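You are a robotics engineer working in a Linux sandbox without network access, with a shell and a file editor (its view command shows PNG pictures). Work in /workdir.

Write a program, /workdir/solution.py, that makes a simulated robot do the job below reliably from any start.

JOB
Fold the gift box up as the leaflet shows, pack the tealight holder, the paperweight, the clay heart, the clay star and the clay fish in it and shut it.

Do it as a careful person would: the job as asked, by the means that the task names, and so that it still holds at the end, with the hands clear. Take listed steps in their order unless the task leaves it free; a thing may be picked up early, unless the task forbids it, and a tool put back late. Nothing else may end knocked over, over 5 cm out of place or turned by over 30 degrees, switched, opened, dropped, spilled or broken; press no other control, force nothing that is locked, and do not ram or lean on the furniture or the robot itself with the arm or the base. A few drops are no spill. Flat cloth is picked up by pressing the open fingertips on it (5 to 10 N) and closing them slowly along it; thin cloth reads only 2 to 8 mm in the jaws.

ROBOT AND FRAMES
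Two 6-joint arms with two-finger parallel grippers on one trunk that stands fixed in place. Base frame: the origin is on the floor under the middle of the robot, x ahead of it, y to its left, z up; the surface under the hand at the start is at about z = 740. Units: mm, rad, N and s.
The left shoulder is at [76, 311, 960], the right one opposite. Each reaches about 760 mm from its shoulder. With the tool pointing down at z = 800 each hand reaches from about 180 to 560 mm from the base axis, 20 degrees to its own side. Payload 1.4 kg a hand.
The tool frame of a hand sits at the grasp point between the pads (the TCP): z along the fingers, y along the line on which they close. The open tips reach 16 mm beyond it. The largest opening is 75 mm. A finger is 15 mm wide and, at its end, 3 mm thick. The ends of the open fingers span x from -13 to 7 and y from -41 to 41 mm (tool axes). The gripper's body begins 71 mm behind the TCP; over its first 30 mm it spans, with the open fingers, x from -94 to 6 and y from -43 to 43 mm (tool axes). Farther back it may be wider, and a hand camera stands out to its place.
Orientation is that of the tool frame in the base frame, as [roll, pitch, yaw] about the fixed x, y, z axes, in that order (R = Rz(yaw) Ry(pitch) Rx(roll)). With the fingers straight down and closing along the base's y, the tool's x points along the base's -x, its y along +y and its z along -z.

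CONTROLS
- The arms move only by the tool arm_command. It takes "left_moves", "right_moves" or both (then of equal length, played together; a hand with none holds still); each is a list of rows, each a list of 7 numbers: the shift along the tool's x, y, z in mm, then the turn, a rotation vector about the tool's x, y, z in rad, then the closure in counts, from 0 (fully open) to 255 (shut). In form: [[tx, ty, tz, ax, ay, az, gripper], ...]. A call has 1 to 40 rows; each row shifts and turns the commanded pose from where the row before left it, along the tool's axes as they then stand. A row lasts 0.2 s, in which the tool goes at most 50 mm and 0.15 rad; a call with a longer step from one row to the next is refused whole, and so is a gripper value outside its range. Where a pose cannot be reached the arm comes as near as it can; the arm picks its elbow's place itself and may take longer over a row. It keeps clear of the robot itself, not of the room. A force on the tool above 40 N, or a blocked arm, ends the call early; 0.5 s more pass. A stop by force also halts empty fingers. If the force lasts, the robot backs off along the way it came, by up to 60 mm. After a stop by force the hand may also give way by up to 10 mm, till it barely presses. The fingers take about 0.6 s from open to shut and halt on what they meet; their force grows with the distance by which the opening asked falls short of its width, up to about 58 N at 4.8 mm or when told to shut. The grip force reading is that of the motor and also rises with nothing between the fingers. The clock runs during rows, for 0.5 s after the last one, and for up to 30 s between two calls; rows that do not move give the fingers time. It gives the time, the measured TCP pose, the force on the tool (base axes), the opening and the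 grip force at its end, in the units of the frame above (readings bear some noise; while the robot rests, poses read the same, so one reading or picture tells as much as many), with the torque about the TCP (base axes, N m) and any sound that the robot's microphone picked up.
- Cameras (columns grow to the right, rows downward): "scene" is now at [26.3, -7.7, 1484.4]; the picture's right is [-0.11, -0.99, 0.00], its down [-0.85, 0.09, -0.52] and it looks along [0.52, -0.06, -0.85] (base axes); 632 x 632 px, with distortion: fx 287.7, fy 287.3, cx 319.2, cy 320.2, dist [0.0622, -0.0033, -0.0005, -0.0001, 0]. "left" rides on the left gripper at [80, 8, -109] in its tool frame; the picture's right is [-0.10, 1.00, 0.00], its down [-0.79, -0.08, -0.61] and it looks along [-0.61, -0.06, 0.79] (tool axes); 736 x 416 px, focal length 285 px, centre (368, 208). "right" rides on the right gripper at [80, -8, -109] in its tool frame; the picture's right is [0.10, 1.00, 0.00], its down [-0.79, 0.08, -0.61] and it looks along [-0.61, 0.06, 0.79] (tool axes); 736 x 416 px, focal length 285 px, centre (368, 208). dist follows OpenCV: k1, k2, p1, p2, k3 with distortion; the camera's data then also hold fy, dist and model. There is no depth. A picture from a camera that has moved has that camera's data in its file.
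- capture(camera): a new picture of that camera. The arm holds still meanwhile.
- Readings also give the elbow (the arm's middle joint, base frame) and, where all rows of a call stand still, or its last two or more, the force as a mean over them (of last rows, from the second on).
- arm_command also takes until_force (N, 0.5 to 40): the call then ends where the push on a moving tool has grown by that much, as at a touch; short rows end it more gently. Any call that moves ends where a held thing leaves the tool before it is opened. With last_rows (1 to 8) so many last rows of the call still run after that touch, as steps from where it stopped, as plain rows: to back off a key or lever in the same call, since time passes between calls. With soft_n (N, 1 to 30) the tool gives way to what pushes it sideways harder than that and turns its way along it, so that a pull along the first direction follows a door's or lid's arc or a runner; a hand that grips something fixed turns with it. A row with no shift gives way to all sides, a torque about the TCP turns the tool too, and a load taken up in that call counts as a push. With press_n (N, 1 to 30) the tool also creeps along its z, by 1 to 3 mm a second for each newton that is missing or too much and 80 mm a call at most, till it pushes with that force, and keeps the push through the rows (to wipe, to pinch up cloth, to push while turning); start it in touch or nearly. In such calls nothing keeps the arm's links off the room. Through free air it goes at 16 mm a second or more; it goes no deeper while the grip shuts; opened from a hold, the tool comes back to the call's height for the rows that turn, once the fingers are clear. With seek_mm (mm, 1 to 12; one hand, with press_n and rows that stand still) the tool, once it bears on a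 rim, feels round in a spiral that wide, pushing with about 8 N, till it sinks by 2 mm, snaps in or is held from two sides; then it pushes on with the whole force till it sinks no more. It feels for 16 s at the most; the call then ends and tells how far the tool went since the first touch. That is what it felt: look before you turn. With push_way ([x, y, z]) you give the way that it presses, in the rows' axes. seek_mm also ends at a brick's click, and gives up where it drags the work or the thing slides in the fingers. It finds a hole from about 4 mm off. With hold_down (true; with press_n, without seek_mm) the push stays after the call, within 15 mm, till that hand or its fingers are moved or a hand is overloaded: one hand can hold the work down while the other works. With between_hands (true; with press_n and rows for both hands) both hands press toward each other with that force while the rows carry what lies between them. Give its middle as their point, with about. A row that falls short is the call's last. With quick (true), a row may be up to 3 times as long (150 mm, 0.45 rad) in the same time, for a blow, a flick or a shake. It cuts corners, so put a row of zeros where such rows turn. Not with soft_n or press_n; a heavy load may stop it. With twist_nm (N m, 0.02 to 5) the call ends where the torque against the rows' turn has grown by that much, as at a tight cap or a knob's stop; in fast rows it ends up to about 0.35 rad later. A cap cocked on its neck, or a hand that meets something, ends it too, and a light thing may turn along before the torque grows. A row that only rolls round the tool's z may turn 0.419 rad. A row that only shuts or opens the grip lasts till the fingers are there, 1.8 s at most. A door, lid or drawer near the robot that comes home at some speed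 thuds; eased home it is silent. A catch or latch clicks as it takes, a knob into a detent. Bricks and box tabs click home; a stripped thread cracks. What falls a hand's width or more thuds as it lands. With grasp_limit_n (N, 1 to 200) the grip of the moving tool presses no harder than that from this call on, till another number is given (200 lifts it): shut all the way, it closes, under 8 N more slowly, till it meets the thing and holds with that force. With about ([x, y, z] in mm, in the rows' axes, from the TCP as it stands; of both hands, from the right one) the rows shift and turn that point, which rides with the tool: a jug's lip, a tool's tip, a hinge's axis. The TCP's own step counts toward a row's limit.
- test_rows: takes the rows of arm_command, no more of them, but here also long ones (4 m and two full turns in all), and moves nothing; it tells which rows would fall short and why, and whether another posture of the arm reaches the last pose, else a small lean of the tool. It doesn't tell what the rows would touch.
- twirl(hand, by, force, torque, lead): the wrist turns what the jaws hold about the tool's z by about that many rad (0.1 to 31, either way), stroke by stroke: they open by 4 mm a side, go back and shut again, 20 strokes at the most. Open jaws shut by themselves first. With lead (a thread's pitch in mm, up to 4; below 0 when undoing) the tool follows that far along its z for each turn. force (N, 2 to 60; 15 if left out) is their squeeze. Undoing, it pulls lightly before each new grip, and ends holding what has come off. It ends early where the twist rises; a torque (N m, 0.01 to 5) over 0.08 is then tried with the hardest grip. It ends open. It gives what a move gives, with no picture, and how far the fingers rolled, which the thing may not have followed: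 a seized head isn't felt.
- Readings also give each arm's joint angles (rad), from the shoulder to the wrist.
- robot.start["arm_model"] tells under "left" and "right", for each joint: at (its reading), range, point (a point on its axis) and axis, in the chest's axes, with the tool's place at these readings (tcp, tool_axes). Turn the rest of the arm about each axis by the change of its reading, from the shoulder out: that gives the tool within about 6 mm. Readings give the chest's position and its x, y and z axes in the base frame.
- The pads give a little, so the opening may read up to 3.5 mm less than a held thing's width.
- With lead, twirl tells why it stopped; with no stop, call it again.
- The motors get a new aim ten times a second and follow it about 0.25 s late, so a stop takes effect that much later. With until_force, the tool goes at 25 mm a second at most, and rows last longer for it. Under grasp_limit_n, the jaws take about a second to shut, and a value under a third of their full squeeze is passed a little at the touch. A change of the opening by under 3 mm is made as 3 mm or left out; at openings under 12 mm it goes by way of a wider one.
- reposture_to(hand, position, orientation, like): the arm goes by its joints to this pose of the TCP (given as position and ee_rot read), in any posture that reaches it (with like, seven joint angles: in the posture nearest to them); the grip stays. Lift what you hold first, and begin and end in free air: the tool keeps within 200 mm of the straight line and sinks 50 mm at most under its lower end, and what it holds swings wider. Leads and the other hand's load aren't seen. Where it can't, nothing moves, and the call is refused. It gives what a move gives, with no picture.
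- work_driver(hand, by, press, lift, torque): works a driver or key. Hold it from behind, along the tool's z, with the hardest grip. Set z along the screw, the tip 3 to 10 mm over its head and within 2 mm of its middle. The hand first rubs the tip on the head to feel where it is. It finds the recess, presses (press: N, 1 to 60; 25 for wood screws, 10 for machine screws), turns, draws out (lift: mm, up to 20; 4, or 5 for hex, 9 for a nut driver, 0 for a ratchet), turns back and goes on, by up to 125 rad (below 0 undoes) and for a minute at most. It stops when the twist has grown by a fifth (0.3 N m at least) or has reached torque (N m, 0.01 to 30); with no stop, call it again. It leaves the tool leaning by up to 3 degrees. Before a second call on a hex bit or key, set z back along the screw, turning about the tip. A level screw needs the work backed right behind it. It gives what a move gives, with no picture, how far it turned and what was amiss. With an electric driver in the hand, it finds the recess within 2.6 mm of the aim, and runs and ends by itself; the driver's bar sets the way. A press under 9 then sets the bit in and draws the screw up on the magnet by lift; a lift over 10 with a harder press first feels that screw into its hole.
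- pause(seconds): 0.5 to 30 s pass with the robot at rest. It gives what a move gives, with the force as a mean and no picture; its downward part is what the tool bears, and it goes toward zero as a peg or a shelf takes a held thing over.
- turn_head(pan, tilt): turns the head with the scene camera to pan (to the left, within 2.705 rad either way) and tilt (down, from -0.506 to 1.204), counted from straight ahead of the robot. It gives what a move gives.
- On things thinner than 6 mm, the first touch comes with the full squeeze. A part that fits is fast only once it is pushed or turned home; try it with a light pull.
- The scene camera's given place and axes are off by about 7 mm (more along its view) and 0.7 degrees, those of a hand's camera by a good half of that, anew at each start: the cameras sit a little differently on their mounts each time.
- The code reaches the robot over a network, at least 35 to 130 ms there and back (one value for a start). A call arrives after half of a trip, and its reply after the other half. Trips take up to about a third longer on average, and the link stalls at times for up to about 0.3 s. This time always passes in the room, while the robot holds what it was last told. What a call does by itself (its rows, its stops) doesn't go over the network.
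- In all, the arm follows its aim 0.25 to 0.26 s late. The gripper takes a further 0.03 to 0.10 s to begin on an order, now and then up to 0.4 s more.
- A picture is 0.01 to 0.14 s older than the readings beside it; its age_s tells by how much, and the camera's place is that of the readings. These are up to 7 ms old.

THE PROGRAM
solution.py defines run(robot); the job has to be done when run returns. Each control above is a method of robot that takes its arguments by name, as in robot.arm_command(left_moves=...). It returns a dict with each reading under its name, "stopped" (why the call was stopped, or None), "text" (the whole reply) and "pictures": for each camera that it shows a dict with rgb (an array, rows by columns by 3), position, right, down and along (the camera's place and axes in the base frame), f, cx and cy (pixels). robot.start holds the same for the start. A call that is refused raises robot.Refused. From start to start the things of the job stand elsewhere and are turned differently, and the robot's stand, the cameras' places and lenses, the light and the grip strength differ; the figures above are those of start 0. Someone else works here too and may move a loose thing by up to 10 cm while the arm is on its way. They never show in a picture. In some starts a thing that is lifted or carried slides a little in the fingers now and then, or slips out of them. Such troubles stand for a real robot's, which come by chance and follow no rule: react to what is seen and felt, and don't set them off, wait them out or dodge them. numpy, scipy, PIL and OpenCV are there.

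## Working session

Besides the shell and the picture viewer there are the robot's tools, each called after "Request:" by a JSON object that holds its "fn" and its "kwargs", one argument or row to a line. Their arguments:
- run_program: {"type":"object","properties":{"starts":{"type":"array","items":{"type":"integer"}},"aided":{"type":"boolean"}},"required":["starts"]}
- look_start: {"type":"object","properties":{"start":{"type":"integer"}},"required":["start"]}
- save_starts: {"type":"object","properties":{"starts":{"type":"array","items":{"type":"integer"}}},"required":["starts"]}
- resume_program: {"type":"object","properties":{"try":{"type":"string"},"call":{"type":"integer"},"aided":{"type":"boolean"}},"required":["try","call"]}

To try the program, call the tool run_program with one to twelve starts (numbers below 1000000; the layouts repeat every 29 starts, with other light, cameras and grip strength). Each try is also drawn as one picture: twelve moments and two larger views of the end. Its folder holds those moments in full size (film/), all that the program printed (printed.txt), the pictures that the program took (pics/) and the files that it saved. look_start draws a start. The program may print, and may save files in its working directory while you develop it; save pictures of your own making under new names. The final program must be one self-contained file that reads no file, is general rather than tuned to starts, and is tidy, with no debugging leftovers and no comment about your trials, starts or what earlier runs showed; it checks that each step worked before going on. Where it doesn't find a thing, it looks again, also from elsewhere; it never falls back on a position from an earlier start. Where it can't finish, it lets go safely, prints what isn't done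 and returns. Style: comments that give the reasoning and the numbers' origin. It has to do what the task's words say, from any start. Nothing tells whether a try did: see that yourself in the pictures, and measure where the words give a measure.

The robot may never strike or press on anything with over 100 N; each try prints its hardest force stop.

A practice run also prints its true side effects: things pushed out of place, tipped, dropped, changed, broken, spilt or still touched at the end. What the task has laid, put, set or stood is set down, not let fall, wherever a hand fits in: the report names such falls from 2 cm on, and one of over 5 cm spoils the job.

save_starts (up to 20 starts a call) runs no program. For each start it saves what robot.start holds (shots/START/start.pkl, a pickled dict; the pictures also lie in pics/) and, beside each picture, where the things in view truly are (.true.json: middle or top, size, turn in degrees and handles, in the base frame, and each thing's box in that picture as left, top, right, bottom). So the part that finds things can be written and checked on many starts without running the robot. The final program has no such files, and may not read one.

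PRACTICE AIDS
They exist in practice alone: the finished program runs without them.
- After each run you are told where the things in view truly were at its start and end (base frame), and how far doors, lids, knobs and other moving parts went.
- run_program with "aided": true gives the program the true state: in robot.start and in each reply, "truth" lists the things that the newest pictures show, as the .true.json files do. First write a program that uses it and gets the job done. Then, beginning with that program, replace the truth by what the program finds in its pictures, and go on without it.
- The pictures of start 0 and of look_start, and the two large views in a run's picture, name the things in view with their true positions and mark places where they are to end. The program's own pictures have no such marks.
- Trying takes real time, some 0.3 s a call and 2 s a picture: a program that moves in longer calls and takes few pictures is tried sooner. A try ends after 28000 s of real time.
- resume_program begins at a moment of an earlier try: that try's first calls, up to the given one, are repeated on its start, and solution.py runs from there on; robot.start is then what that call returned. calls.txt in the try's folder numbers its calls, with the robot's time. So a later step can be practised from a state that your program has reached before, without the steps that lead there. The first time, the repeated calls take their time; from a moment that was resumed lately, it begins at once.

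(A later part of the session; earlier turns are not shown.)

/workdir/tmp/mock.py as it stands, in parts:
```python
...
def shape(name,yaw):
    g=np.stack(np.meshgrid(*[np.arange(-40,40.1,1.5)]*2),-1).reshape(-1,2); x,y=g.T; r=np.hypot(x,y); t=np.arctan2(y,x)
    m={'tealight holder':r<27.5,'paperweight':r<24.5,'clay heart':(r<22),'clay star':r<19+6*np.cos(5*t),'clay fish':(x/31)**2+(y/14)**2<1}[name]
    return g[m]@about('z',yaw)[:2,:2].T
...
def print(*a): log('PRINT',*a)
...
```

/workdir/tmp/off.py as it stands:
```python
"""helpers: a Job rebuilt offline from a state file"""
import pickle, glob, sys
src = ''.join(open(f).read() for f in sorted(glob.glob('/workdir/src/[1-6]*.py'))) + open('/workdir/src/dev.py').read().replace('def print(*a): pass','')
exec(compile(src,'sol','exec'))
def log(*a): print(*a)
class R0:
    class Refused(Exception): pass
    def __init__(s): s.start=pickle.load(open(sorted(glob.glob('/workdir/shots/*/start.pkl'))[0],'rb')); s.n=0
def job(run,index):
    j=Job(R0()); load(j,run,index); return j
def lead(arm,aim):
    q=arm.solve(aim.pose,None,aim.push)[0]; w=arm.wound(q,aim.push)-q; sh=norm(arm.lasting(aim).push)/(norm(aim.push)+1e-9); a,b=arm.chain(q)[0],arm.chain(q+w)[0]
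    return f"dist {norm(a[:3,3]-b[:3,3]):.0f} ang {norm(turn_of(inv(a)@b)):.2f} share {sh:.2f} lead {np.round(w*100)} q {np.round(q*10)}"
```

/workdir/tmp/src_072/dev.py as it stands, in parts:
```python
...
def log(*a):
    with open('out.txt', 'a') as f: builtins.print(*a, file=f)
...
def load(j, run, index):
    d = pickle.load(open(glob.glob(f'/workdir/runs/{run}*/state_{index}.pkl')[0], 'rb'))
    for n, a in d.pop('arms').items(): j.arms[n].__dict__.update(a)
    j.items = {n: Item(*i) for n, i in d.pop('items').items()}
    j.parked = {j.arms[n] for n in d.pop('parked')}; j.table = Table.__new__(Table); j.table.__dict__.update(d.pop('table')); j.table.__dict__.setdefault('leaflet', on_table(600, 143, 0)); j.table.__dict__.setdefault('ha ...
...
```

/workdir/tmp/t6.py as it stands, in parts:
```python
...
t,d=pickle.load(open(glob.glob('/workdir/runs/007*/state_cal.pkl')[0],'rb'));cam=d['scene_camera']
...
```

```bash
cd /workdir; grep -H -B7 -A2 "    snap l" runs/*/out.txt | grep -v "lead\|steer" | cut -c1-200 | sed 's/runs.//; s/.out.txt//' | cut -c1-170; grep -l "click" runs/*/out.txt runs/*/printed.txt 2>/dev/null
```

```text
065_start18:    snap l miss [0.  3.5 1.8]  gap 8.5 43.5 inner=109.2 top=71.0 ns=88.4 fs=88.4 err [-0.6  1.7] -0.0
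065_start18-  !! 875.6 None ['heard: click, click']
065_start18- look 884 box [385.5  20.1] 2.6 err [0.2 0.9] -0.4 fit 0.000 front=89(89.5) top=82(82.6) inner=80(96.5) 
--
067_start14-  !! 833.9 stopped in row 2 (left hand): the held thing left the tool; the commanded pose is now the measured one []
067_start14:    snap l miss [-1.7  2.2  2. ]  gap 8.6 35.6 inner=121.5 top=57.8 err [-1.8  0.1] 0.3
067_start14- look 855 box [391.3   9.4] -1.7 err [-1.2 -0.7] 0.3 fit 0.012 front=49(51.6) top=59(27.9) inner=47(81.7) 
067_start14-  plan left 33.0 20.0 [-0.  -0.5 -0.9] (35, array([-25.2, -42.7,   4.3]))
--
067_start14-  !! 893.1 stopped in row 6 (left hand): the held thing left the tool; the commanded pose is now the measured one []
067_start14-  !! 897.0 stopped in row 4 (left hand): the held thing left the tool; the commanded pose is now the measured one []
067_start14-  !! 900.9 stopped in row 3 (left hand): the held thing left the tool; the commanded pose is now the measured one []
067_start14-  !! 905.1 stopped in row 4 (left hand): the held thing left the tool; the commanded pose is now the measured one []
067_start14:    snap l miss [-1.3 -4.2  1.6]  gap 8.6 31.4 inner=121.0 top=58.4 ns=87.9 fs=87.9 err [-2.2 -7.7] 0.3
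067_start14- look 926 box [392.7  16.7] -1.9 err [-1.8 -0.4] 0.1 fit 0.009 front=50(51.7) top=57(31.3) inner=50(79.4) 
067_start14-  plan left 33.0 20.0 [-0.  -0.5 -0.9] (35, array([-25.2, -42.7,   4.3]))
--
067_start14-  !! 959.2 stopped in row 2 (left hand): the held thing left the tool; the commanded pose is now the measured one []
067_start14-  !! 966.6 stopped in row 5 (left hand): the held thing left the tool; the commanded pose is now the measured one []
067_start14-  !! 971.1 stopped in row 7 (left hand): the held thing left the tool; the commanded pose is now the measured one []
067_start14-  !! 975.2 stopped in row 4 (left hand): the held thing left the tool; the commanded pose is now the measured one []
067_start14:    snap l miss [ 0.4 -3.1  0.2]  gap 8.6 24.3 inner=120.7 top=58.7 ns=87.9 fs=87.9 err [-1.8 -6.4] 0.1
067_start14- look 997 box [393.8  22.4] -2.2 err [-1.7 -0.7] -0.2 fit 0.006 front=50(51.9) top=60(31.8) inner=47(78.9) 
067_start14-  plan left 33.3 20.0 [-0.  -0.5 -0.9] (35, array([-25.2, -42.7,   4.3]))
--
067_start14-  !! 1036.3 stopped in row 2 (left hand): the held thing left the tool; the commanded pose is now the measured one []
067_start14-  !! 1040.8 stopped in row 4 (left hand): the held thing left the tool; the commanded pose is now the measured one []
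067_start14-  !! 1044.9 stopped in row 4 (left hand): the held thing left the tool; the commanded pose is now the measured one []
067_start14-  !! 1048.9 stopped in row 4 (left hand): the held thing left the tool; the commanded pose is now the measured one []
067_start14-  !! 1053.0 stopped in row 4 (left hand): the held thing left the tool; the commanded pose is now the measured one []
067_start14:    snap l miss [ 0.  -3.6  1.7]  gap 8.6 24.9 inner=120.7 top=58.7 ns=87.9 fs=87.9 err [-2.7 -6.7] 0.8
067_start14- look 1075 box [394.5  29. ] -2.3 err [-2. -0.] -0.3 fit 0.002 front=49(51.8) top=63(31.8) inner=43(78.9) 
067_start14-  plan left 33.3 20.0 [-0.  -0.5 -0.9] (35, array([-25.2, -42.7,   4.3]))
--
067_start14-  !! 1112.7 stopped in row 3 (left hand): the held thing left the tool; the commanded pose is now the measured one []
067_start14-  !! 1116.7 stopped in row 3 (left hand): the held thing left the tool; the commanded pose is now the measured one []
067_start14-  !! 1120.8 stopped in row 4 (left hand): the held thing left the tool; the commanded pose is now the measured one []
067_start14-  !! 1124.8 stopped in row 4 (left hand): the held thing left the tool; the commanded pose is now the measured one []
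067_start14-  !! 1129.0 stopped in row 5 (left hand): the held thing left the tool; the commanded pose is now the measured one []
067_start14:    snap l miss [-0.3 -4.6  1.1]  gap 8.8 20.3 inner=120.5 top=58.9 nbe=88.4 ns=87.9 fs=87.9 err [-3. -7.] 0.7
067_start14- look 1150 box [396.6  37. ] -2.8 err [-1.9 -0.1] 0.2 fit 0.001 front=49(51.8) top=61(31.8) inner=45(78.6) 
067_start14-  plan left 33.8 20.0 [-0.  -0.5 -0.9] (35, array([-25.2, -42.7,   4.3]))
--
067_start14-  !! 1187.8 stopped in row 5 (left hand): the held thing left the tool; the commanded pose is now the measured one []
067_start14-  !! 1191.8 stopped in row 4 (left hand): the held thing left the tool; the commanded pose is now the measured one []
067_start14-  !! 1196.0 stopped in row 5 (left hand): the held thing left the tool; the commanded pose is now the measured one []
067_start14-  !! 1199.8 stopped in row 3 (left hand): the held thing left the tool; the commanded pose is now the measured one []
067_start14:    snap l miss [ 1.1 -1.6  1.7]  gap 8.8 19.6 front=90.5 inner=120.5 top=58.9 ns=87.9 fs=87.9 err [-3.9 -4.1] 0.2
067_start14- look 1221 box [398.   41.9] -3.1 err [-1.5 -0.2] -0.1 fit 0.001 front=50(51.9) top=59(32.1) inner=49(79.1) 
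067_start14-  plan left 34.1 20.0 [-0.  -0.5 -0.9] (35, array([-25.2, -42.7,   4.3]))
--
067_start14-  !! 1253.7 stopped in row 2 (left hand): the held thing left the tool; the commanded pose is now the measured one []
067_start14-  !! 1261.0 stopped in row 2 (left hand): the held thing left the tool; the commanded pose is now the measured one []
067_start14:    snap l miss [0.2 0.7 1.4]  gap 8.4 57.9 inner=121.0 top=58.4 err [-2.5 -2.2] -0.1
067_start14- look 1281 box [399.2  43.3] -3.5 err [-1.3 -0.8] -0.5 fit 0.001 front=50(52.1) top=60(32.4) inner=47(79.5) 
067_start14-== FAILED Trouble("the front wall's tabs do not click home")
--
067_start22:    snap l miss [-0.8  1.3  1.8]  gap 8.6 36.9 inner=122.3 top=57.0 err [ 0.5 -0.3] 0.6
067_start22-  !! 798.5 stopped in row 10 (right hand): the force on the tool passed its limit at 40 N (the readings are from after the stop); the commanded pose is now th
067_start22-TROUBLE stopped in row 10 (right hand): the force on the tool passed its limit at 40 N (the readings are from after the stop); the commanded pose is now the m
--
067_start22-  !! 855.0 stopped in row 15 (left hand): the held thing left the tool; the commanded pose is now the measured one []
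067_start22:    snap l miss [-0.9  1.8  1.2]  gap 8.3 58.1 inner=121.8 top=57.5 err [0.1 0.2] -0.0
067_start22- look 872 box [367.   12.4] 1.8 err [ 0.4 -0.5] -0.2 fit 0.000 front=48(52.1) top=87(30.2) inner=22(84.0) 
067_start22-  plan left 30.8 20.0 [ 0.  -0.5 -0.9] (36, array([-25.2, -42.7,   4.3]))
--
067_start22-  !! 910.5 stopped in row 3 (left hand): the held thing left the tool; the commanded pose is now the measured one []
067_start22-  !! 914.8 stopped in row 3 (left hand): the held thing left the tool; the commanded pose is now the measured one []
067_start22-  !! 916.1 stopped in row 1 (left hand): the held thing left the tool; the commanded pose is now the measured one []
067_start22-  !! 921.3 stopped in row 5 (left hand): the held thing left the tool; the commanded pose is now the measured one []
067_start22-  !! 925.5 stopped in row 4 (left hand): the held thing left the tool; the commanded pose is now the measured one []
067_start22-  !! 929.8 stopped in row 4 (left hand): the held thing left the tool; the commanded pose is now the measured one []
067_start22:    snap l miss [ 0.7 -3.3  0.6]  gap 8.3 58.8 inner=121.6 top=57.7 err [ 1.4 -5.5] -0.2
067_start22-  !! 937.0 stopped in row 10 (right hand): the force on the tool passed its limit at 40 N (the readings are from after the stop); the commanded pose is now th
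067_start22-TROUBLE stopped in row 10 (right hand): the force on the tool passed its limit at 40 N (the readings are from after the stop); the commanded pose is now the m
--
067_start22-  !! 991.2 stopped in row 2 (left hand): the held thing left the tool; the commanded pose is now the measured one []
067_start22-  !! 995.6 stopped in row 5 (left hand): the held thing left the tool; the commanded pose is now the measured one []
067_start22-  !! 999.8 stopped in row 4 (left hand): the held thing left the tool; the commanded pose is now the measured one []
067_start22:    snap l miss [ 0.6 -1.3  0.7]  gap 8.6 35.7 front=90.6 inner=121.6 top=57.7 err [ 1.4 -3.8] 0.7
067_start22- look 1017 box [365.2  16.1] 1.4 err [0.7 0.2] 0.4 fit 0.000 front=48(52.1) top=86(31.0) inner=23(83.5) 
067_start22-  plan left 30.7 20.0 [ 0.  -0.5 -0.9] (36, array([-25.2, -42.7,   4.3]))
--
067_start22-  !! 1055.1 stopped in row 5 (left hand): the held thing left the tool; the commanded pose is now the measured one []
067_start22-  !! 1059.4 stopped in row 5 (left hand): the held thing left the tool; the commanded pose is now the measured one []
067_start22-  !! 1064.2 stopped in row 7 (left hand): the held thing left the tool; the commanded pose is now the measured one []
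067_start22:    snap l miss [ 0.8 -5.   0.1]  gap 8.3 59.5 inner=121.6 top=57.8 err [ 1.7 -6.8] 0.4
067_start22-  !! 1071.6 stopped in row 10 (right hand): the force on the tool passed its limit at 40 N (the readings are from after the stop); the commanded pose is now t
067_start22-TROUBLE stopped in row 10 (right hand): the force on the tool passed its limit at 40 N (the readings are from after the stop); the commanded pose is now the m
--
067_start22-  !! 1126.2 stopped in row 5 (left hand): the held thing left the tool; the commanded pose is now the measured one []
067_start22-  !! 1130.5 stopped in row 5 (left hand): the held thing left the tool; the commanded pose is now the measured one []
067_start22-  !! 1134.7 stopped in row 4 (left hand): the held thing left the tool; the commanded pose is now the measured one []
067_start22-  !! 1138.8 stopped in row 4 (left hand): the held thing left the tool; the commanded pose is now the measured one []
067_start22:    snap l miss [ 1.6 -2.4 -0.5]  gap 8.3 58.9 inner=121.6 top=57.8 err [ 1.7 -4. ] 0.9
067_start22- look 1155 box [363.4  16.7] 0.4 err [ 0.8 -0.1] 0.4 fit 0.000 front=48(52.1) top=87(31.4) inner=24(83.2) 
067_start22-  plan left 31.0 20.0 [ 0.  -0.5 -0.9] (36, array([-25.2, -42.7,   4.3]))
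--
067_start22-  !! 1194.8 stopped in row 9 (left hand): the held thing left the tool; the commanded pose is now the measured one []
067_start22-  !! 1198.8 stopped in row 4 (left hand): the held thing left the tool; the commanded pose is now the measured one []
067_start22:    snap l miss [-0.7 -2.  -0.6]  gap 8.3 49.1 inner=122.2 top=57.1 err [ 0.8 -4.1] 0.4
067_start22- look 1217 box [369.2 395.5] 67.2 err [ 40.7 -48.4] 39.2 tilt 2 fit 0.167 front=99(86.0) top=75(-2.8) inner=86(133.3) no: fish
067_start22-== 12 fold the far wing up (call 519, 1217 s, real 1406, near 30)
--
070_start0:    snap l miss [ -1.5   7.8 -46.7]  gap 0.0 40.1 top=93.5 inner=10.2 nfe=99.8 err [1.7 1.9] 0.8
070_start0- look 989 box [406.7 -20.9] -1.3 err [ 2.1 -0.5] 0.7 fit 0.000 front=51() top=81() inner=8() 
070_start0-  plan left 32.1 20.0 [-0.  -0.5 -0.9] (30, array([  4.8, -45. ,   5.4]))
--
070_start0-  !! 1024.7 stopped in row 2 (left hand): the held thing left the tool; the commanded pose is now the measured one []
070_start0-  !! 1032.5 stopped in row 7 (left hand): the held thing left the tool; the commanded pose is now the measured one []
070_start0:    snap l miss [-0.4  7.1 -3. ]  gap 8.4 58.1 inner=110.7 top=69.5 fs=88.3 err [3.1 4.5] 0.7
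070_start0- look 1049 box [403.8 -26.1] -1.3 err [ 1.2 -0.7] 0.7 fit 0.000 front=90() top=77() inner=86() 
070_start0-== 12 fold the far wing up (call 403, 1049 s, real 1433, near 25)
--
070_start14-  !! 796.5 stopped in row 2 (left hand): the held thing left the tool; the commanded pose is now the measured one []
070_start14-  !! 800.6 stopped in row 5 (left hand): the held thing left the tool; the commanded pose is now the measured one []
070_start14-  !! 805.3 stopped in row 10 (left hand): the held thing left the tool; the commanded pose is now the measured one []
070_start14:    snap l miss [ 0.9  2.7 -3.8]  gap 8.6 27.9 inner=109.0 top=71.1 ns=88.4 fs=88.4 err [-3.2 -0. ] -0.1
070_start14-  !! 817.2 None ['heard: click, click']
070_start14- look 824 box [393.1  14.3] 1.0 err [-2.3  0.2] -0.0 fit 0.004 front=90(89.5) top=79(82.4) inner=83() 
--
070_start15-  !! 944.7 stopped in row 2 (left hand): the held thing left the tool; the commanded pose is now the measured one []
070_start15-  !! 953.8 stopped in row 14 (left hand): the held thing left the tool; the commanded pose is now the measured one []
070_start15:    snap l miss [-2.3  3.2 -4.4]  gap 8.9 22.1 inner=108.3 top=71.8 ns=88.4 fs=88.4 err [-0.  -0.4] 0.5
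070_start15-  !! 965.8 None ['heard: click, click']
070_start15- look 973 box [385.5   7.5] -3.3 err [ 0.6 -0.5] 0.7 fit 0.000 front=90(89.5) top=82(81.4) inner=82() 
--
078_start22:    snap l miss [-0.6  0.4  1.7]  gap 8.3 52.0  inner=107.0 top=73.3 fs=88.8 err [-0.1 -2. ] -0.1
078_start22-  !! 707.8 None ['heard: click, click']
078_start22- look 717 box [363.1  15.4] 0.9 err [ 0.5 -0.5] -0.1 fit 0.000 front=90(89.5) top=79(83.4) inner=85(95.7) 
--
079_start10-  !! 761.2 stopped in row 3 (left hand): the held thing left the tool; the commanded pose is now the measured one []
079_start10:    snap l miss [-1.9  1.9  1.8]  gap 8.8 25.7  inner=110.1 top=70.0 fs=88.9 err [ 0.4 -0.8] -0.2
079_start10-  !! 775.5 None ['heard: click, click']
079_start10- look 785 box [409.3  16.9] 1.2 err [-0.4 -0.6] 0.2 fit 0.000 front=89(89.5) top=79(81.9) inner=82() 
--
079_start18-  !! 870.0 stopped in row 3 (left hand): the held thing left the tool; the commanded pose is now the measured one []
079_start18:    snap l miss [0.8 2.2 1.4]  gap 8.7 26.6  inner=110.1 top=70.0 fs=88.3 err [0. 0.] -0.5
079_start18- look 894 box [389.8  18.4] 0.4 err [0.5 0.3] -0.6 fit 0.000 front=90(89.8) top=78(69.8) inner=84() 
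079_start18-== 12 fold the far wing up (call 339, 894 s, real 1241, near 29)
--
079_start26-  !! 802.7 stopped in row 2 (left hand): the held thing left the tool; the commanded pose is now the measured one []
079_start26:    snap l miss [-0.4  2.5  0.6]  gap 8.7 30.5  inner=110.2 top=69.9 err [0.5 0.6] -0.2
079_start26- look 826 box [371.2  12.5] -0.1 err [0.2 0.3] -0.1 fit 0.000 front=90(89.8) top=78(69.8) inner=84() 
079_start26-== 12 fold the far wing up (call 319, 826 s, real 1112, near 29)
--
079_start3-  !! 838.3 stopped in row 3 (left hand): the held thing left the tool; the commanded pose is now the measured one []
079_start3-  !! 843.9 stopped in row 13 (left hand): the held thing left the tool; the commanded pose is now the measured one []
079_start3:    snap l miss [-1.7  2.3  1.2]  gap 8.3 56.4  inner=108.7 top=71.5 err [ 2. -1.] 1.1
079_start3-  !! 851.1 None ['heard: click, click']
079_start3- look 860 box [377.5  14.1] 1.0 err [ 2.4 -1. ] 1.0 fit 0.000 front=89(89.5) top=79(82.4) inner=84(96.7) 
--
079_start7-  !! 710.2 stopped in row 13 (left hand): the held thing left the tool; the commanded pose is now the measured one []
079_start7:    snap l miss [-0.9  1.8  1.5]  gap 8.8 32.0  inner=110.1 top=70.0 fs=88.3 err [-0.1 -0.9] 0.6
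079_start7- look 728 box [378.8  14.8] -0.6 err [ 0.8 -0.5] 0.4 fit 0.000 front=90(89.8) top=82(69.9) inner=84(108.2) 
079_start7-== 12 fold the far wing up (call 285, 728 s, real 1006, near 30)
runs/049_start18/out.txt
runs/065_start18/out.txt
runs/067_start14/out.txt
runs/070_start14/out.txt
runs/070_start15/out.txt
runs/078_start22/out.txt
runs/079_start10/out.txt
runs/079_start3/out.txt
```

```bash
cd /workdir; ls runs/079_start18 runs/079_start18/pics | head -40; sed -n 325,342p runs/079_start18/calls.txt | cut -c1-260
```

```text
runs/079_start18:
calls.txt
film
film.png
log.pkl
out.txt
pics
printed.txt
solution.py
state_0.pkl
state_1.pkl
state_10.pkl
state_11.pkl
state_12.pkl
state_13.pkl
state_14.pkl
state_15.pkl
state_16.pkl
state_17.pkl
state_18.pkl
state_19.pkl
state_2.pkl
state_20.pkl
state_3.pkl
state_4.pkl
state_5.pkl
state_6.pkl
state_7.pkl
state_8.pkl
state_9.pkl

runs/079_start18/pics:
000_left.json
000_left.png
000_right.json
000_right.png
000_scene.json
000_scene.png
004_scene.json
004_scene.png
325 863.0 s arm_command
326 864.4 s arm_command
327 865.4 s arm_command
328 866.4 s arm_command
329 867.4 s arm_command
330 868.6 s arm_command
331 870.0 s arm_command
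332 872.2 s arm_command
333 881.4 s arm_command
334 884.4 s arm_command
335 886.6 s arm_command
336 892.8 s arm_command
337 893.6 s reposture_to
338 894.4 s reposture_to
339 894.5 s capture
340 904.2 s arm_command
341 904.2 s capture
342 906.8 s arm_command
```

```bash
cd /workdir; awk '/^== 9/,/^== FAIL/' runs/079_start15/out.txt | cut -c1-200; echo; awk '/^== 5/,/^== 9/' runs/079_start15/out.txt | grep look; echo ---10; awk '/^== 9/,/^== 11/' runs/079_start10/out.txt | cut -c1-200;  awk '/^== 20/,0' runs/079_start10/out.txt | cut -c1-200; echo ---3; awk '/^== 20/,0' runs/079_start3/out.txt | cut -c1-200
```

```text
== 9 fold the near back ear in (call 207, 545 s, real 751, near 34)
  plan right 36.7 15.5 [ 0.1  0.  -1. ] (30, array([  4.2, 109.4,   5.1]))
    hold l miss [ 2.  -0.8  0.2] x [-2.7  2.  23.2] gap 0.0 35.8  nfe=85.7 ffe=86.1 back=-0.8 fs=82.6 
    dwelt r miss [-1.2  2.7  0.6]  gap 2.3 30.7  nbe=161.7 err [-2.1  0. ] 0.4
 look 583 box [375.4  11.8] 0.3 err [-1.6 -0.2] 0.3 fit 0.001 nbe=-17() ns=84() 
  plan right 7.9 3.4 [ 0.1  0.  -1. ] (30, array([  4.2, 109.4,   5.1]))
    hold l miss [ 2.7 -2.7  0.2] x [-2.   1.5 21.3] gap 0.0 35.0  nbe=94.7 
    dwelt r miss [-1.2  1.8  1.2]  gap 0.0 38.8  nbe=161.4 ns=75.2 err [-1.6 -0.2] 0.3
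 look 626 box [375.4  11.8] 0.3 err [-1.6 -0.3] 0.3 fit 0.001 nbe=-14() ns=81() 
  plan right 13.7 9.2 [ 0.1  0.  -1. ] (30, array([  4.2, 109.4,   5.1]))
    hold l miss [ 1.1 -0.8 -0. ] x [-2.2  1.4 24.5] gap 0.0 35.6  nbe=96.8 
    dwelt r miss [-3.7 -0.4  0.7]  gap 0.0 36.1  nbe=157.5 ns=71.8 err [-1.6 -0.3] 0.3
 look 671 box [375.2  11.8] 0.3 err [-1.7 -0.3] 0.3 fit 0.001 nbe=-14() ns=81() 
  plan right 14.0 9.5 [ 0.1  0.  -1. ] (30, array([  4.2, 109.4,   5.1]))
    hold l miss [ 2.1 -2.7  0.1] x [-4.4  1.5 21.4] gap 0.0 35.0  nbe=96.8 
    dwelt r miss [-3.7  0.9  1.8]  gap 0.0 0.1  nbe=158.1 err [-1.7 -0.3] 0.3
 look 719 box [375.4  11.6] 0.3 err [-1.6 -0.4] 0.3 fit 0.001 nbe=-14() ns=81() 
  plan right 13.9 9.4 [ 0.1  0.  -1. ] (30, array([  4.2, 109.4,   5.1]))
    hold l miss [ 2.4 -0.8 -0.1] x [-2.2  1.1 22.8] gap 0.0 35.2  nbe=96.8 
    dwelt r miss [-3.   0.3  0.6]  gap 0.1 0.1  nbe=158.4 err [-1.6 -0.4] 0.3
 look 770 box [375.4  11.6] 0.3 err [-1.6 -0.5] 0.3 fit 0.001 nbe=-14() ns=81() 
== FAILED Trouble('could not fold the near back ear in')

 look 260 box [388.7  13.2] -1.7 err [-0.3 -0.8] 0.3 fit 0.000 ns=13() 
 look 315 box [389.5  13.9] -2.3 err [-0.5 -0.2] 0.7 fit 0.000 ns=83() 
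 look 341 box [382.9  12.4] -1.2 err [-0.1 -0.6] -0.2 fit 0.000 
 look 368 box [377.6  11.4] -0.5 err [-0.4 -0.6] 0.5 fit 0.000 
 look 414 box [377.9  11.4] -0.4 err [-0.1 -0.7] 0.6 fit 0.000 fs=9() 
 look 470 box [375.2  11.8] 0.4 err [-3.8 -0.2] 1.4 fit 0.002 fs=79() 
 look 506 box [374.3  12.1] 0.5 err [-2.7 -1. ] 0.5 fit 0.001 nfe=100(85.7) ns=85() 
 look 545 box [374.9  12.1] 0.4 err [-2.1 -1. ] 0.4 fit 0.001 ffe=93() fs=81() 
---10
== 9 fold the near back ear in (call 201, 510 s, real 693, near 34)
  plan right 37.6 15.5 [ 0.1  0.  -1. ] (30, array([  2.8, 107.7,   4.7]))
    hold l miss [-2.4  0.4 -0.7] x [-2.   2.1 22.1] gap 0.0 35.9  ffe=85.7 nfe=85.9 
    dwelt r miss [-0.4  1.2  0.1]  gap 2.4 31.4  nbe=161.1 err [0.5 0. ] -0.2
 look 546 box [410.4  15.4] 0.8 err [ 0.7 -0. ] -0.2 fit 0.000 nbe=91() ns=85() 
== 10 fold the far back ear in (call 211, 546 s, real 762, near 43)
  plan right 12.7 12.7 [-0.1  0.2 -1. ] (30, array([ -0.2, 112. ,   2.7]))
    hold l miss [-0.8 -2.7 -1.3] x [ 1.2  0.8 22.3] gap 0.0 35.5  
    dwelt r miss [ 3.5  2.6 -0. ]  gap 2.7 33.5  fbe=154.3 nbe=93.0 err [ 0.7 -0. ] 0.8 tilt 1
 look 588 box [410.3  15.4] 0.7 err [ 0.6 -0.1] 0.7 fit 0.000 fbe=90() fs=85() 
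== 11 roll the front wall (call 221, 588 s, real 830, near 50)
== 20 shut the box (call 470, 1260 s, real 1668, near 337)
  plan right 35.1 20.0 [ 0.4  0.5 -0.8] (16, array([ 2.8, 16.1,  5.4]))
    hold l miss [-1.3 -1.2 -0.9] x [ 2.4 -0.2 16.7] gap 0.0 34.6  ns=91.5 
    pushed r miss [-0.7 -4.4 -5. ]  gap 0.0 0.1  lid=32.7 err [0.6 0.7] 0.6
 look 1316 box [402.6  18.2] 4.8 err [-5.1  2.7] 4.8 fit 0.016 back=0() lid=24(32.7) flap=75(56.8) 
== FAILED r, (*_, take, hoist, drop, near, push, leave) = self.begin(self.back_plans, spots[:3], -14 * UP, {"back": 90, "lid": 20})
                                                              ~~~~~~~~~~^^^^^^^^^^^^^^^^^^^^^^^^^^^^^^^^^^^^^^^^^^^^^^^^^^^^^^^^^^^^^^^
  File "solution.py", line 1437, in begin
    margin, (plan, *holds) = self.choose(*task)
                             ~~~~~~~~~~~^^^^^^^
  File "solution.py", line 1405, in choose
    plans = [max(planner(), key=lambda plan: plan.score - 100 * (plan.margin < 3))]
             ~~~^^^^^^^^^^^^^^^^^^^^^^^^^^^^^^^^^^^^^^^^^^^^^^^^^^^^^^^^^^^^^^^^^^
  File "solution.py", line 1827, in back_plans
    plan = self.rate(self.right, [near] * (self.angles["back"] > 12) + [take, hoist, drop, near, push, leave])
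                                 ~~~~~~~^~~~~~~~~~~~~~~~~~~~~~~~~~~~
TypeError: can't multiply sequence by non-int of type 'numpy.bool'

---3
== 20 shut the box (call 499, 1307 s, real 1715, near 375)
  plan right 32.4 20.0 [ 0.4  0.5 -0.8] (16, array([ 2.8, 16.1,  5.4]))
    hold l miss [-1.7 -1.9 -1.4] x [ 1.5  0.8 15.4] gap 0.0 43.2  
    pushed r miss [ 0.6 -2.1 -6.6]  gap 0.0 27.1  lid=17.5 err [ 1.8 -0.6] 0.9
 look 1364 box [379.1  19.6] 7.3 err [3.  4.4] 7.3 fit 0.026 back=17() lid=20(4.9) flap=65(51.9) 
   misfit 0.027
    pushed r miss [-1.9 -2.4 -5.5]  gap 0.0 27.5  lid=49.7 back=90.5 err [3.  4.4] 7.3
    met l miss [-3.1 11.4  2.8]  gap 45.8 0.1  flap=61.9 lid=66.9 back=84.1 err [3.  5.4] 7.3
    tuck l miss [-0.2  2.6  4.7] x [0.1 0.7 1.3] gap 43.0 1.5  flap=74.6 back=90.5 lid=63.2 nbe=90.5 err [ 5.1 -0.3] 5.3
    tuck l miss [-0.2  3.5  1.2] x [0.2 1.4 1.8] gap 43.0 1.2  err [ 5.2 -0.4] 5.3
    tuck l miss [-0.2  1.   0.1] x [0.2 1.6 1.9] gap 39.4 1.2  flap=82.8 lid=66.3 err [ 5.1 -0.3] 5.3
    tuck l miss [-0.3 -1.4 -0.4] x [0.2 1.3 1.7] gap 36.6 1.2  flap=90.3 lid=68.3 err [ 5.1 -0.3] 5.3
    tuck l miss [ 0.2  0.5 -3.9] x [0.1 1.  1. ] gap 36.6 1.4  flap=95.8 lid=69.9 err [ 5.1 -0.1] 5.3
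    tuck l miss [-0.3  0.3 -1.7] x [0.1 0.9 0.7] gap 36.6 1.2  lid=73.7 err [ 5.1 -0. ] 5.3
    tuck l miss [-0.2  0.4 -0.4] x [0.1 0.9 0.6] gap 36.6 1.5  lid=77.0 err [5.1 0.1] 5.3
    tuck l miss [-0.   1.  -2.2] x [0.1 1.  0.3] gap 36.5 1.1  lid=80.3 err [5.1 0. ] 5.3
    steer l miss [  2.3  -5.2 -10.6] x [0. 0. 0.] gap 74.9 0.1  flap=90.1 top=85.3 lid=87.5 back=87.1 
    steer l miss [  2.4  -5.  -11. ] x [ 0.  -1.  -2.8] gap 74.9 0.0  
    steer l miss [  2.4  -5.  -11. ] x [ 0.  -1.  -2.8] gap 74.9 0.1  
 look 1424 box [373.2  68.1] 6.4 err [ 3.2 -1.1] 0.4 fit 0.000 back=86() lid=91() flap=88(89.8) no: fish,older,eight,heart, star
== DONE call 541 real 1909
```

```bash
cd /workdir; grep -n "nbe\|fbe\|^==" runs/079_start10/out.txt | cut -c1-170 | sed -n 10,60p; cat dev/mont.py; cat tmp/t1.py
```

```text
58:    follow 2 gain 1.40 miss [ 2.9 -0.   1.3] slid -0.1 nfe=-14.1 nbe=-14.1
59:    follow 2 gain 1.45 miss [2.7 0.  1.7] slid -0.2 nfe=-16.4 nbe=-16.4
67:== 6 fold the far side up (call 111, 269 s, real 356, near 39)
69:    hold r miss [-1.   0.  -2.2] x [-6.6  0.1 22.1] gap 0.0 39.6  ns=85.3 nbe=-7.8 nfe=-7.8 
86:    follow 4 gain 0.85 miss [-1.9  0.   1. ] slid 0.2 ffe=-4.5 fbe=-4.5
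87:    follow 4 gain 0.95 miss [-0.7  0.   1.6] slid 0.2 ffe=-6.8 fbe=-6.8
100:    hold r miss [-4.6  1.4 -2.5] x [-6.3 -2.  24.3] gap 0.0 39.5  fs=73.7 ffe=-0.7 fbe=-0.7 
110:    follow 4 gain 1.30 miss [-1.1  0.   2.1] slid 0.3 ffe=-6.0 fbe=-6.0
120:== 7 fold the near front ear in (call 181, 434 s, real 567, near 29)
122:    hold r miss [-1.5 -0.1 -2.3] x [ 0.1  0.5 22.8] gap 0.0 39.0  fbe=-1.1 
125:== 8 fold the far front ear in (call 191, 470 s, real 624, near 88)
130:== 9 fold the near back ear in (call 201, 510 s, real 693, near 34)
133:    dwelt r miss [-0.4  1.2  0.1]  gap 2.4 31.4  nbe=161.1 err [0.5 0. ] -0.2
134: look 546 box [410.4  15.4] 0.8 err [ 0.7 -0. ] -0.2 fit 0.000 nbe=91() ns=85() 
135:== 10 fold the far back ear in (call 211, 546 s, real 762, near 43)
138:    dwelt r miss [ 3.5  2.6 -0. ]  gap 2.7 33.5  fbe=154.3 nbe=93.0 err [ 0.7 -0. ] 0.8 tilt 1
139: look 588 box [410.3  15.4] 0.7 err [ 0.6 -0.1] 0.7 fit 0.000 fbe=90() fs=85() 
140:== 11 roll the front wall (call 221, 588 s, real 830, near 50)
142:    hold r miss [-1.1 -2.5 -2.2] x [-3.1 -6.4 21.9] gap 0.0 35.9  fbe=90.6 
201:== 12 fold the far wing up (call 307, 785 s, real 1097, near 17)
220:== 13 fold the near wing up (call 338, 875 s, real 1209, near 17)
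247:== 14 fold the flap up (call 374, 968 s, real 1315, near 35)
263:== 15 pack the clay fish (call 402, 1056 s, real 1411, near 36)
268:== 16 pack the tealight holder (call 414, 1087 s, real 1447, near 333)
276:== 17 pack the paperweight (call 431, 1150 s, real 1520, near 429)
283:== 18 pack the clay heart (call 446, 1194 s, real 1576, near 375)
288:== 19 pack the clay star (call 458, 1224 s, real 1617, near 366)
294:== 20 shut the box (call 470, 1260 s, real 1668, near 337)
299:== FAILED r, (*_, take, hoist, drop, near, push, leave) = self.begin(self.back_plans, spots[:3], -14 * UP, {"back": 90, "lid": 20})
"""mont.py RUN cols scale idx.. [crop x0,y0,x1,y1]: montage of logged pictures -> tmp/m.png ; no idx lists them"""
import sys, pickle, glob, cv2, numpy as np
L = pickle.load(open(glob.glob(f'/workdir/runs/{sys.argv[1]}*/log.pkl')[0], 'rb'))
if len(sys.argv) == 2:
    print(' '.join(f"{i}:{c[0]}{d.get('t', '')}" for i, (c, d, r) in enumerate(L))); sys.exit()
cols, sc = int(sys.argv[2]), float(sys.argv[3]); crop = [a for a in sys.argv[4:] if ',' in a]
T = []
for i in [int(a) for a in sys.argv[4:] if ',' not in a]:
    c, d, r = L[i]; im = r['pictures'][c]['rgb']
    if c == 'scene': x0, y0, x1, y1 = map(int, crop[0].split(',')) if crop else (190, 190, 490, 410); im = im[y0:y1, x0:x1]
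    im = cv2.resize(im, None, fx=sc * 300 / im.shape[1], fy=sc * 300 / im.shape[1], interpolation=cv2.INTER_CUBIC).copy()
    cv2.putText(im, str(i), (4, 16), 0, .6, (255, 255, 0), 2); T.append(im)
h = max(t.shape[0] for t in T); T = [np.pad(t, ((0, h - t.shape[0]), (0, 0), (0, 0))) for t in T]
while len(T) % cols: T.append(T[0] * 0)
cv2.imwrite('/workdir/tmp/m.png', np.vstack([np.hstack(T[i:i + cols]) for i in range(0, len(T), cols)])[..., ::-1])
exec(open('/workdir/tmp/off.py').read())
for d in sorted(glob.glob('/workdir/runs/078*')):
    L=pickle.load(open(d+'/log.pkl','rb')); st=pickle.load(open(d+'/state_5.pkl','rb')); out=[]; last=None
    for c,dd,r in L:
        if c!='scene' or dd['cam'] is None: continue
        if min(abs(dd['state'][h][1,3]) for h in HANDS)<380: continue
        if dd['angles']['far side']>60 or len(out)>9: break
        n='near side' if dd['angles']['near side']<60 else 'far side'
        v=View(r['pictures']['scene'],dd['cam'],st['casts']['scene'])
        b,a=Tracker(v,dd['box']).fit(dd['box'],dd['angles'],[{n:x} for x in (0,8,16,26,40,85)])
        out.append(f"{ab(n)} {a[n]:.0f}")
    print(d[-8:],*out,flush=True)
```

```bash
cd /workdir; python - <<'E'
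import pickle
for s in (10,3,15):
    L=pickle.load(open(f'runs/079_start{s}/log.pkl','rb'))
    print(s,[(i,int(r['time'])) for i,(c,d,r) in enumerate(L) if c=='scene'][-9:])
L=pickle.load(open(f'runs/079_start10/log.pkl','rb'))
for c,d,r in L[-3:]:
    print(r['time'],{t['name'][9:]:t['now'] for t in r['truth'] if 'now' in t})
E
ls runs/079_start10/film
```

```text
00_0s.png
01_110s.png
02_278s.png
03_478s.png
04_588s.png
05_730s.png
06_886s.png
07_978s.png
08_1076s.png
09_1150s.png
10_1248s.png
11_1316s.pngTraceback (most recent call last):
  File "<stdin>", line 4, in <module>
KeyError: 'time'
```

```bash
cd /workdir; python - <<'E'
import pickle
for s in (10,3,15):
    L=pickle.load(open(f'runs/079_start{s}/log.pkl','rb'))
    print(s,len(L),[(i) for i,(c,d,r) in enumerate(L) if c=='scene'][-9:], L[-1][2].keys())
L=pickle.load(open(f'runs/079_start10/log.pkl','rb'))
for c,d,r in L[-3:]:
    print({t['name'][9:]:t['now'] for t in r['truth'] if 'now' in t})
import cv2,numpy as np
T=[]
for s,idx in ((10,(-3,-2,-1)),(3,(-3,-2,-1)),(15,(-11,-10,-9))):
    L=pickle.load(open(f'runs/079_start{s}/log.pkl','rb'))
    T.append(np.hstack([cv2.resize(L[i][2]['pictures'][L[i][0]]['rgb'][200:400,210:470],None,fx=2,fy=2,interpolation=cv2.INTER_CUBIC) for i in idx]))
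cv2.imwrite('tmp/m.png',np.vstack(T)[...,::-1])
E
```

```text
10 85 [72, 75, 76, 78, 79, 81, 82, 83, 84] dict_keys(['stopped', 'text', 'taken', 'truth', 'pictures'])
3 93 [82, 84, 85, 87, 88, 89, 90, 91, 92] dict_keys(['stopped', 'text', 'taken', 'truth', 'pictures'])
15 54 [45, 46, 47, 48, 49, 50, 51, 52, 53] dict_keys(['stopped', 'text', 'taken', 'truth', 'pictures'])
{'lid flap': 56.5, 'right lid wing': 90.8, 'lid': -0.0, 'left lid wing': 93.0, 'wall top': 82.3}
{'inner wall': 96.9, 'lid flap': 56.5, 'wall top': 82.3, 'left side': 88.8, 'right side': 91.5, 'left back ear': 90.3, 'lid': -0.0, 'back wall': 0.0, 'right lid wing': 90.8}
{'lid flap': 56.8, 'right lid wing': 90.7, 'lid': 32.7, 'left lid wing': 92.9, 'wall top': 82.4, 'front wall': 89.5}
```

View /workdir/tmp/m.png

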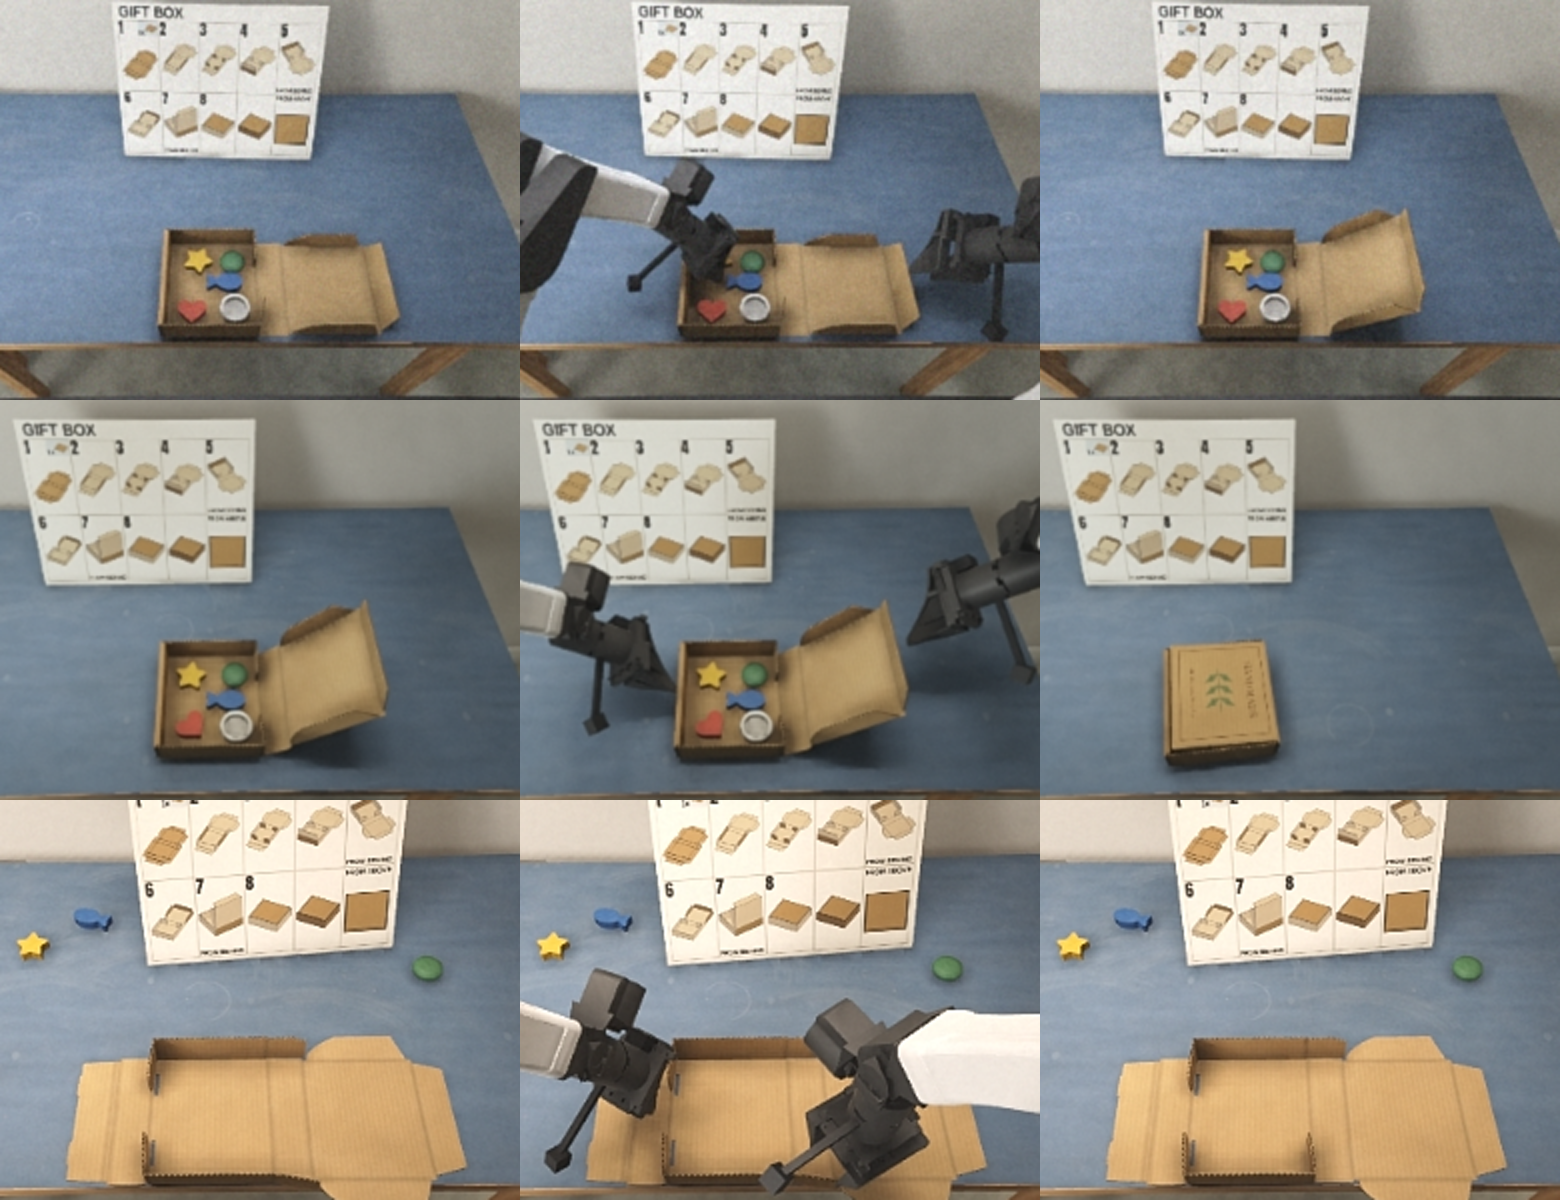

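```bash
cd /workdir; python - <<'E'
import pickle,cv2
L=pickle.load(open(f'runs/079_start3/log.pkl','rb'))
for c,d,r in L[-3:]:
    print({t['name'][9:]:t['now'] for t in r['truth'] if 'now' in t})
im=cv2.imread('runs/079_start3/film.png'); print(im.shape)
cv2.imwrite('tmp/m.png',im[im.shape[0]*55//100:])
E
```

```text
{'lid flap': 51.9, 'right lid wing': 90.3, 'lid': 4.9, 'left lid wing': 97.0, 'wall top': 82.9, 'front wall': 89.5}
{'wall top': 82.9, 'front wall': 89.5, 'inner wall': 96.2, 'lid flap': 51.9, 'lid': 4.9, 'left lid wing': 97.0, 'right side': 89.8, 'left side': 89.4, 'right lid wing': 90.3}
{'wall top': 85.9, 'front wall': 89.5, 'lid flap': 89.8, 'inner wall': 94.6}
(1000, 1280, 3)
```

View /workdir/tmp/m.png

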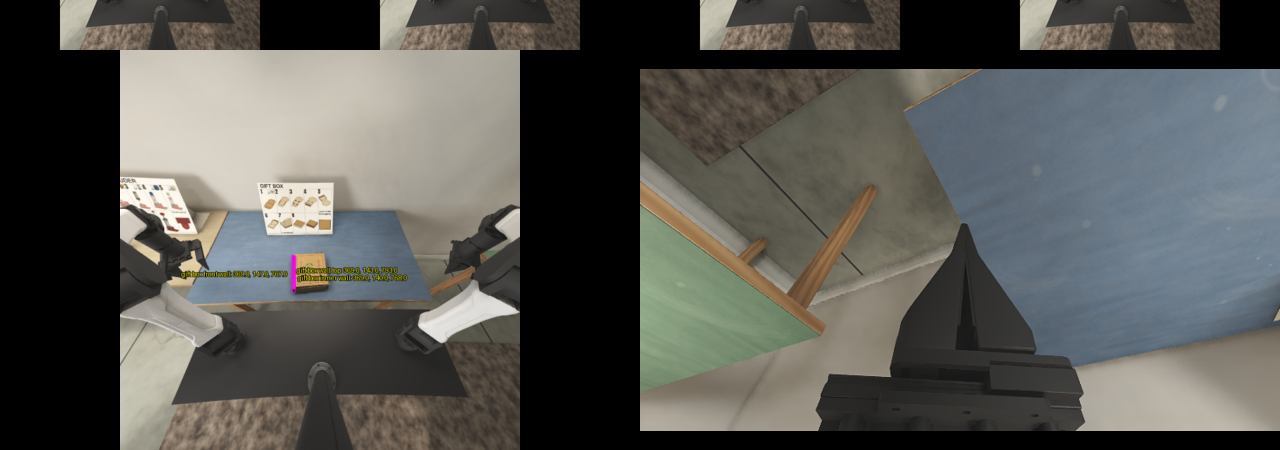

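```bash
cd /workdir; python - <<'E'
import pickle,cv2,numpy as np
L=pickle.load(open(f'runs/079_start3/log.pkl','rb'))
T=[cv2.resize(L[i][2]['pictures']['scene']['rgb'][295:395,x:x+130],None,fx=6,fy=6,interpolation=cv2.INTER_CUBIC) for i,x in ((-3,280),(-1,255))]
cv2.imwrite('tmp/m.png',np.hstack(T)[...,::-1])
for i in (-4,-3,-1): print([(t['name'],t.get('centre'),t.get('yaw')) for t in L[i][2]['truth'] if 'now' not in t])
E
```

```text
[('gift box', [383.0, 6.0, 741.0], -180.0), ('tealight holder', [332.0, -36.0, 752.0], 79.0), ('gift box inside', None, -180.0), ('paperweight', [433.0, -38.0, 752.0], 124.0), ('clay heart', [333.0, 37.0, 751.0], -48.0), ('clay star', [429.0, 43.0, 751.0], 46.0), ('clay fish', [382.0, -21.0, 751.0], 88.0)]
[('gift box', [383.0, 6.0, 741.0], -180.0), ('tealight holder', [332.0, -37.0, 752.0], 79.0), ('gift box inside', None, -180.0), ('paperweight', [433.0, -38.0, 752.0], 124.0), ('clay heart', [333.0, 36.0, 751.0], -48.0), ('clay star', [429.0, 43.0, 751.0], 46.0), ('clay fish', [382.0, -21.0, 751.0], 89.0)]
[('gift box', [377.0, 60.0, 741.0], -174.0), ('paperweight', [432.0, 17.0, 752.0], 128.0), ('clay star', [420.0, 98.0, 751.0], 51.0)]
```

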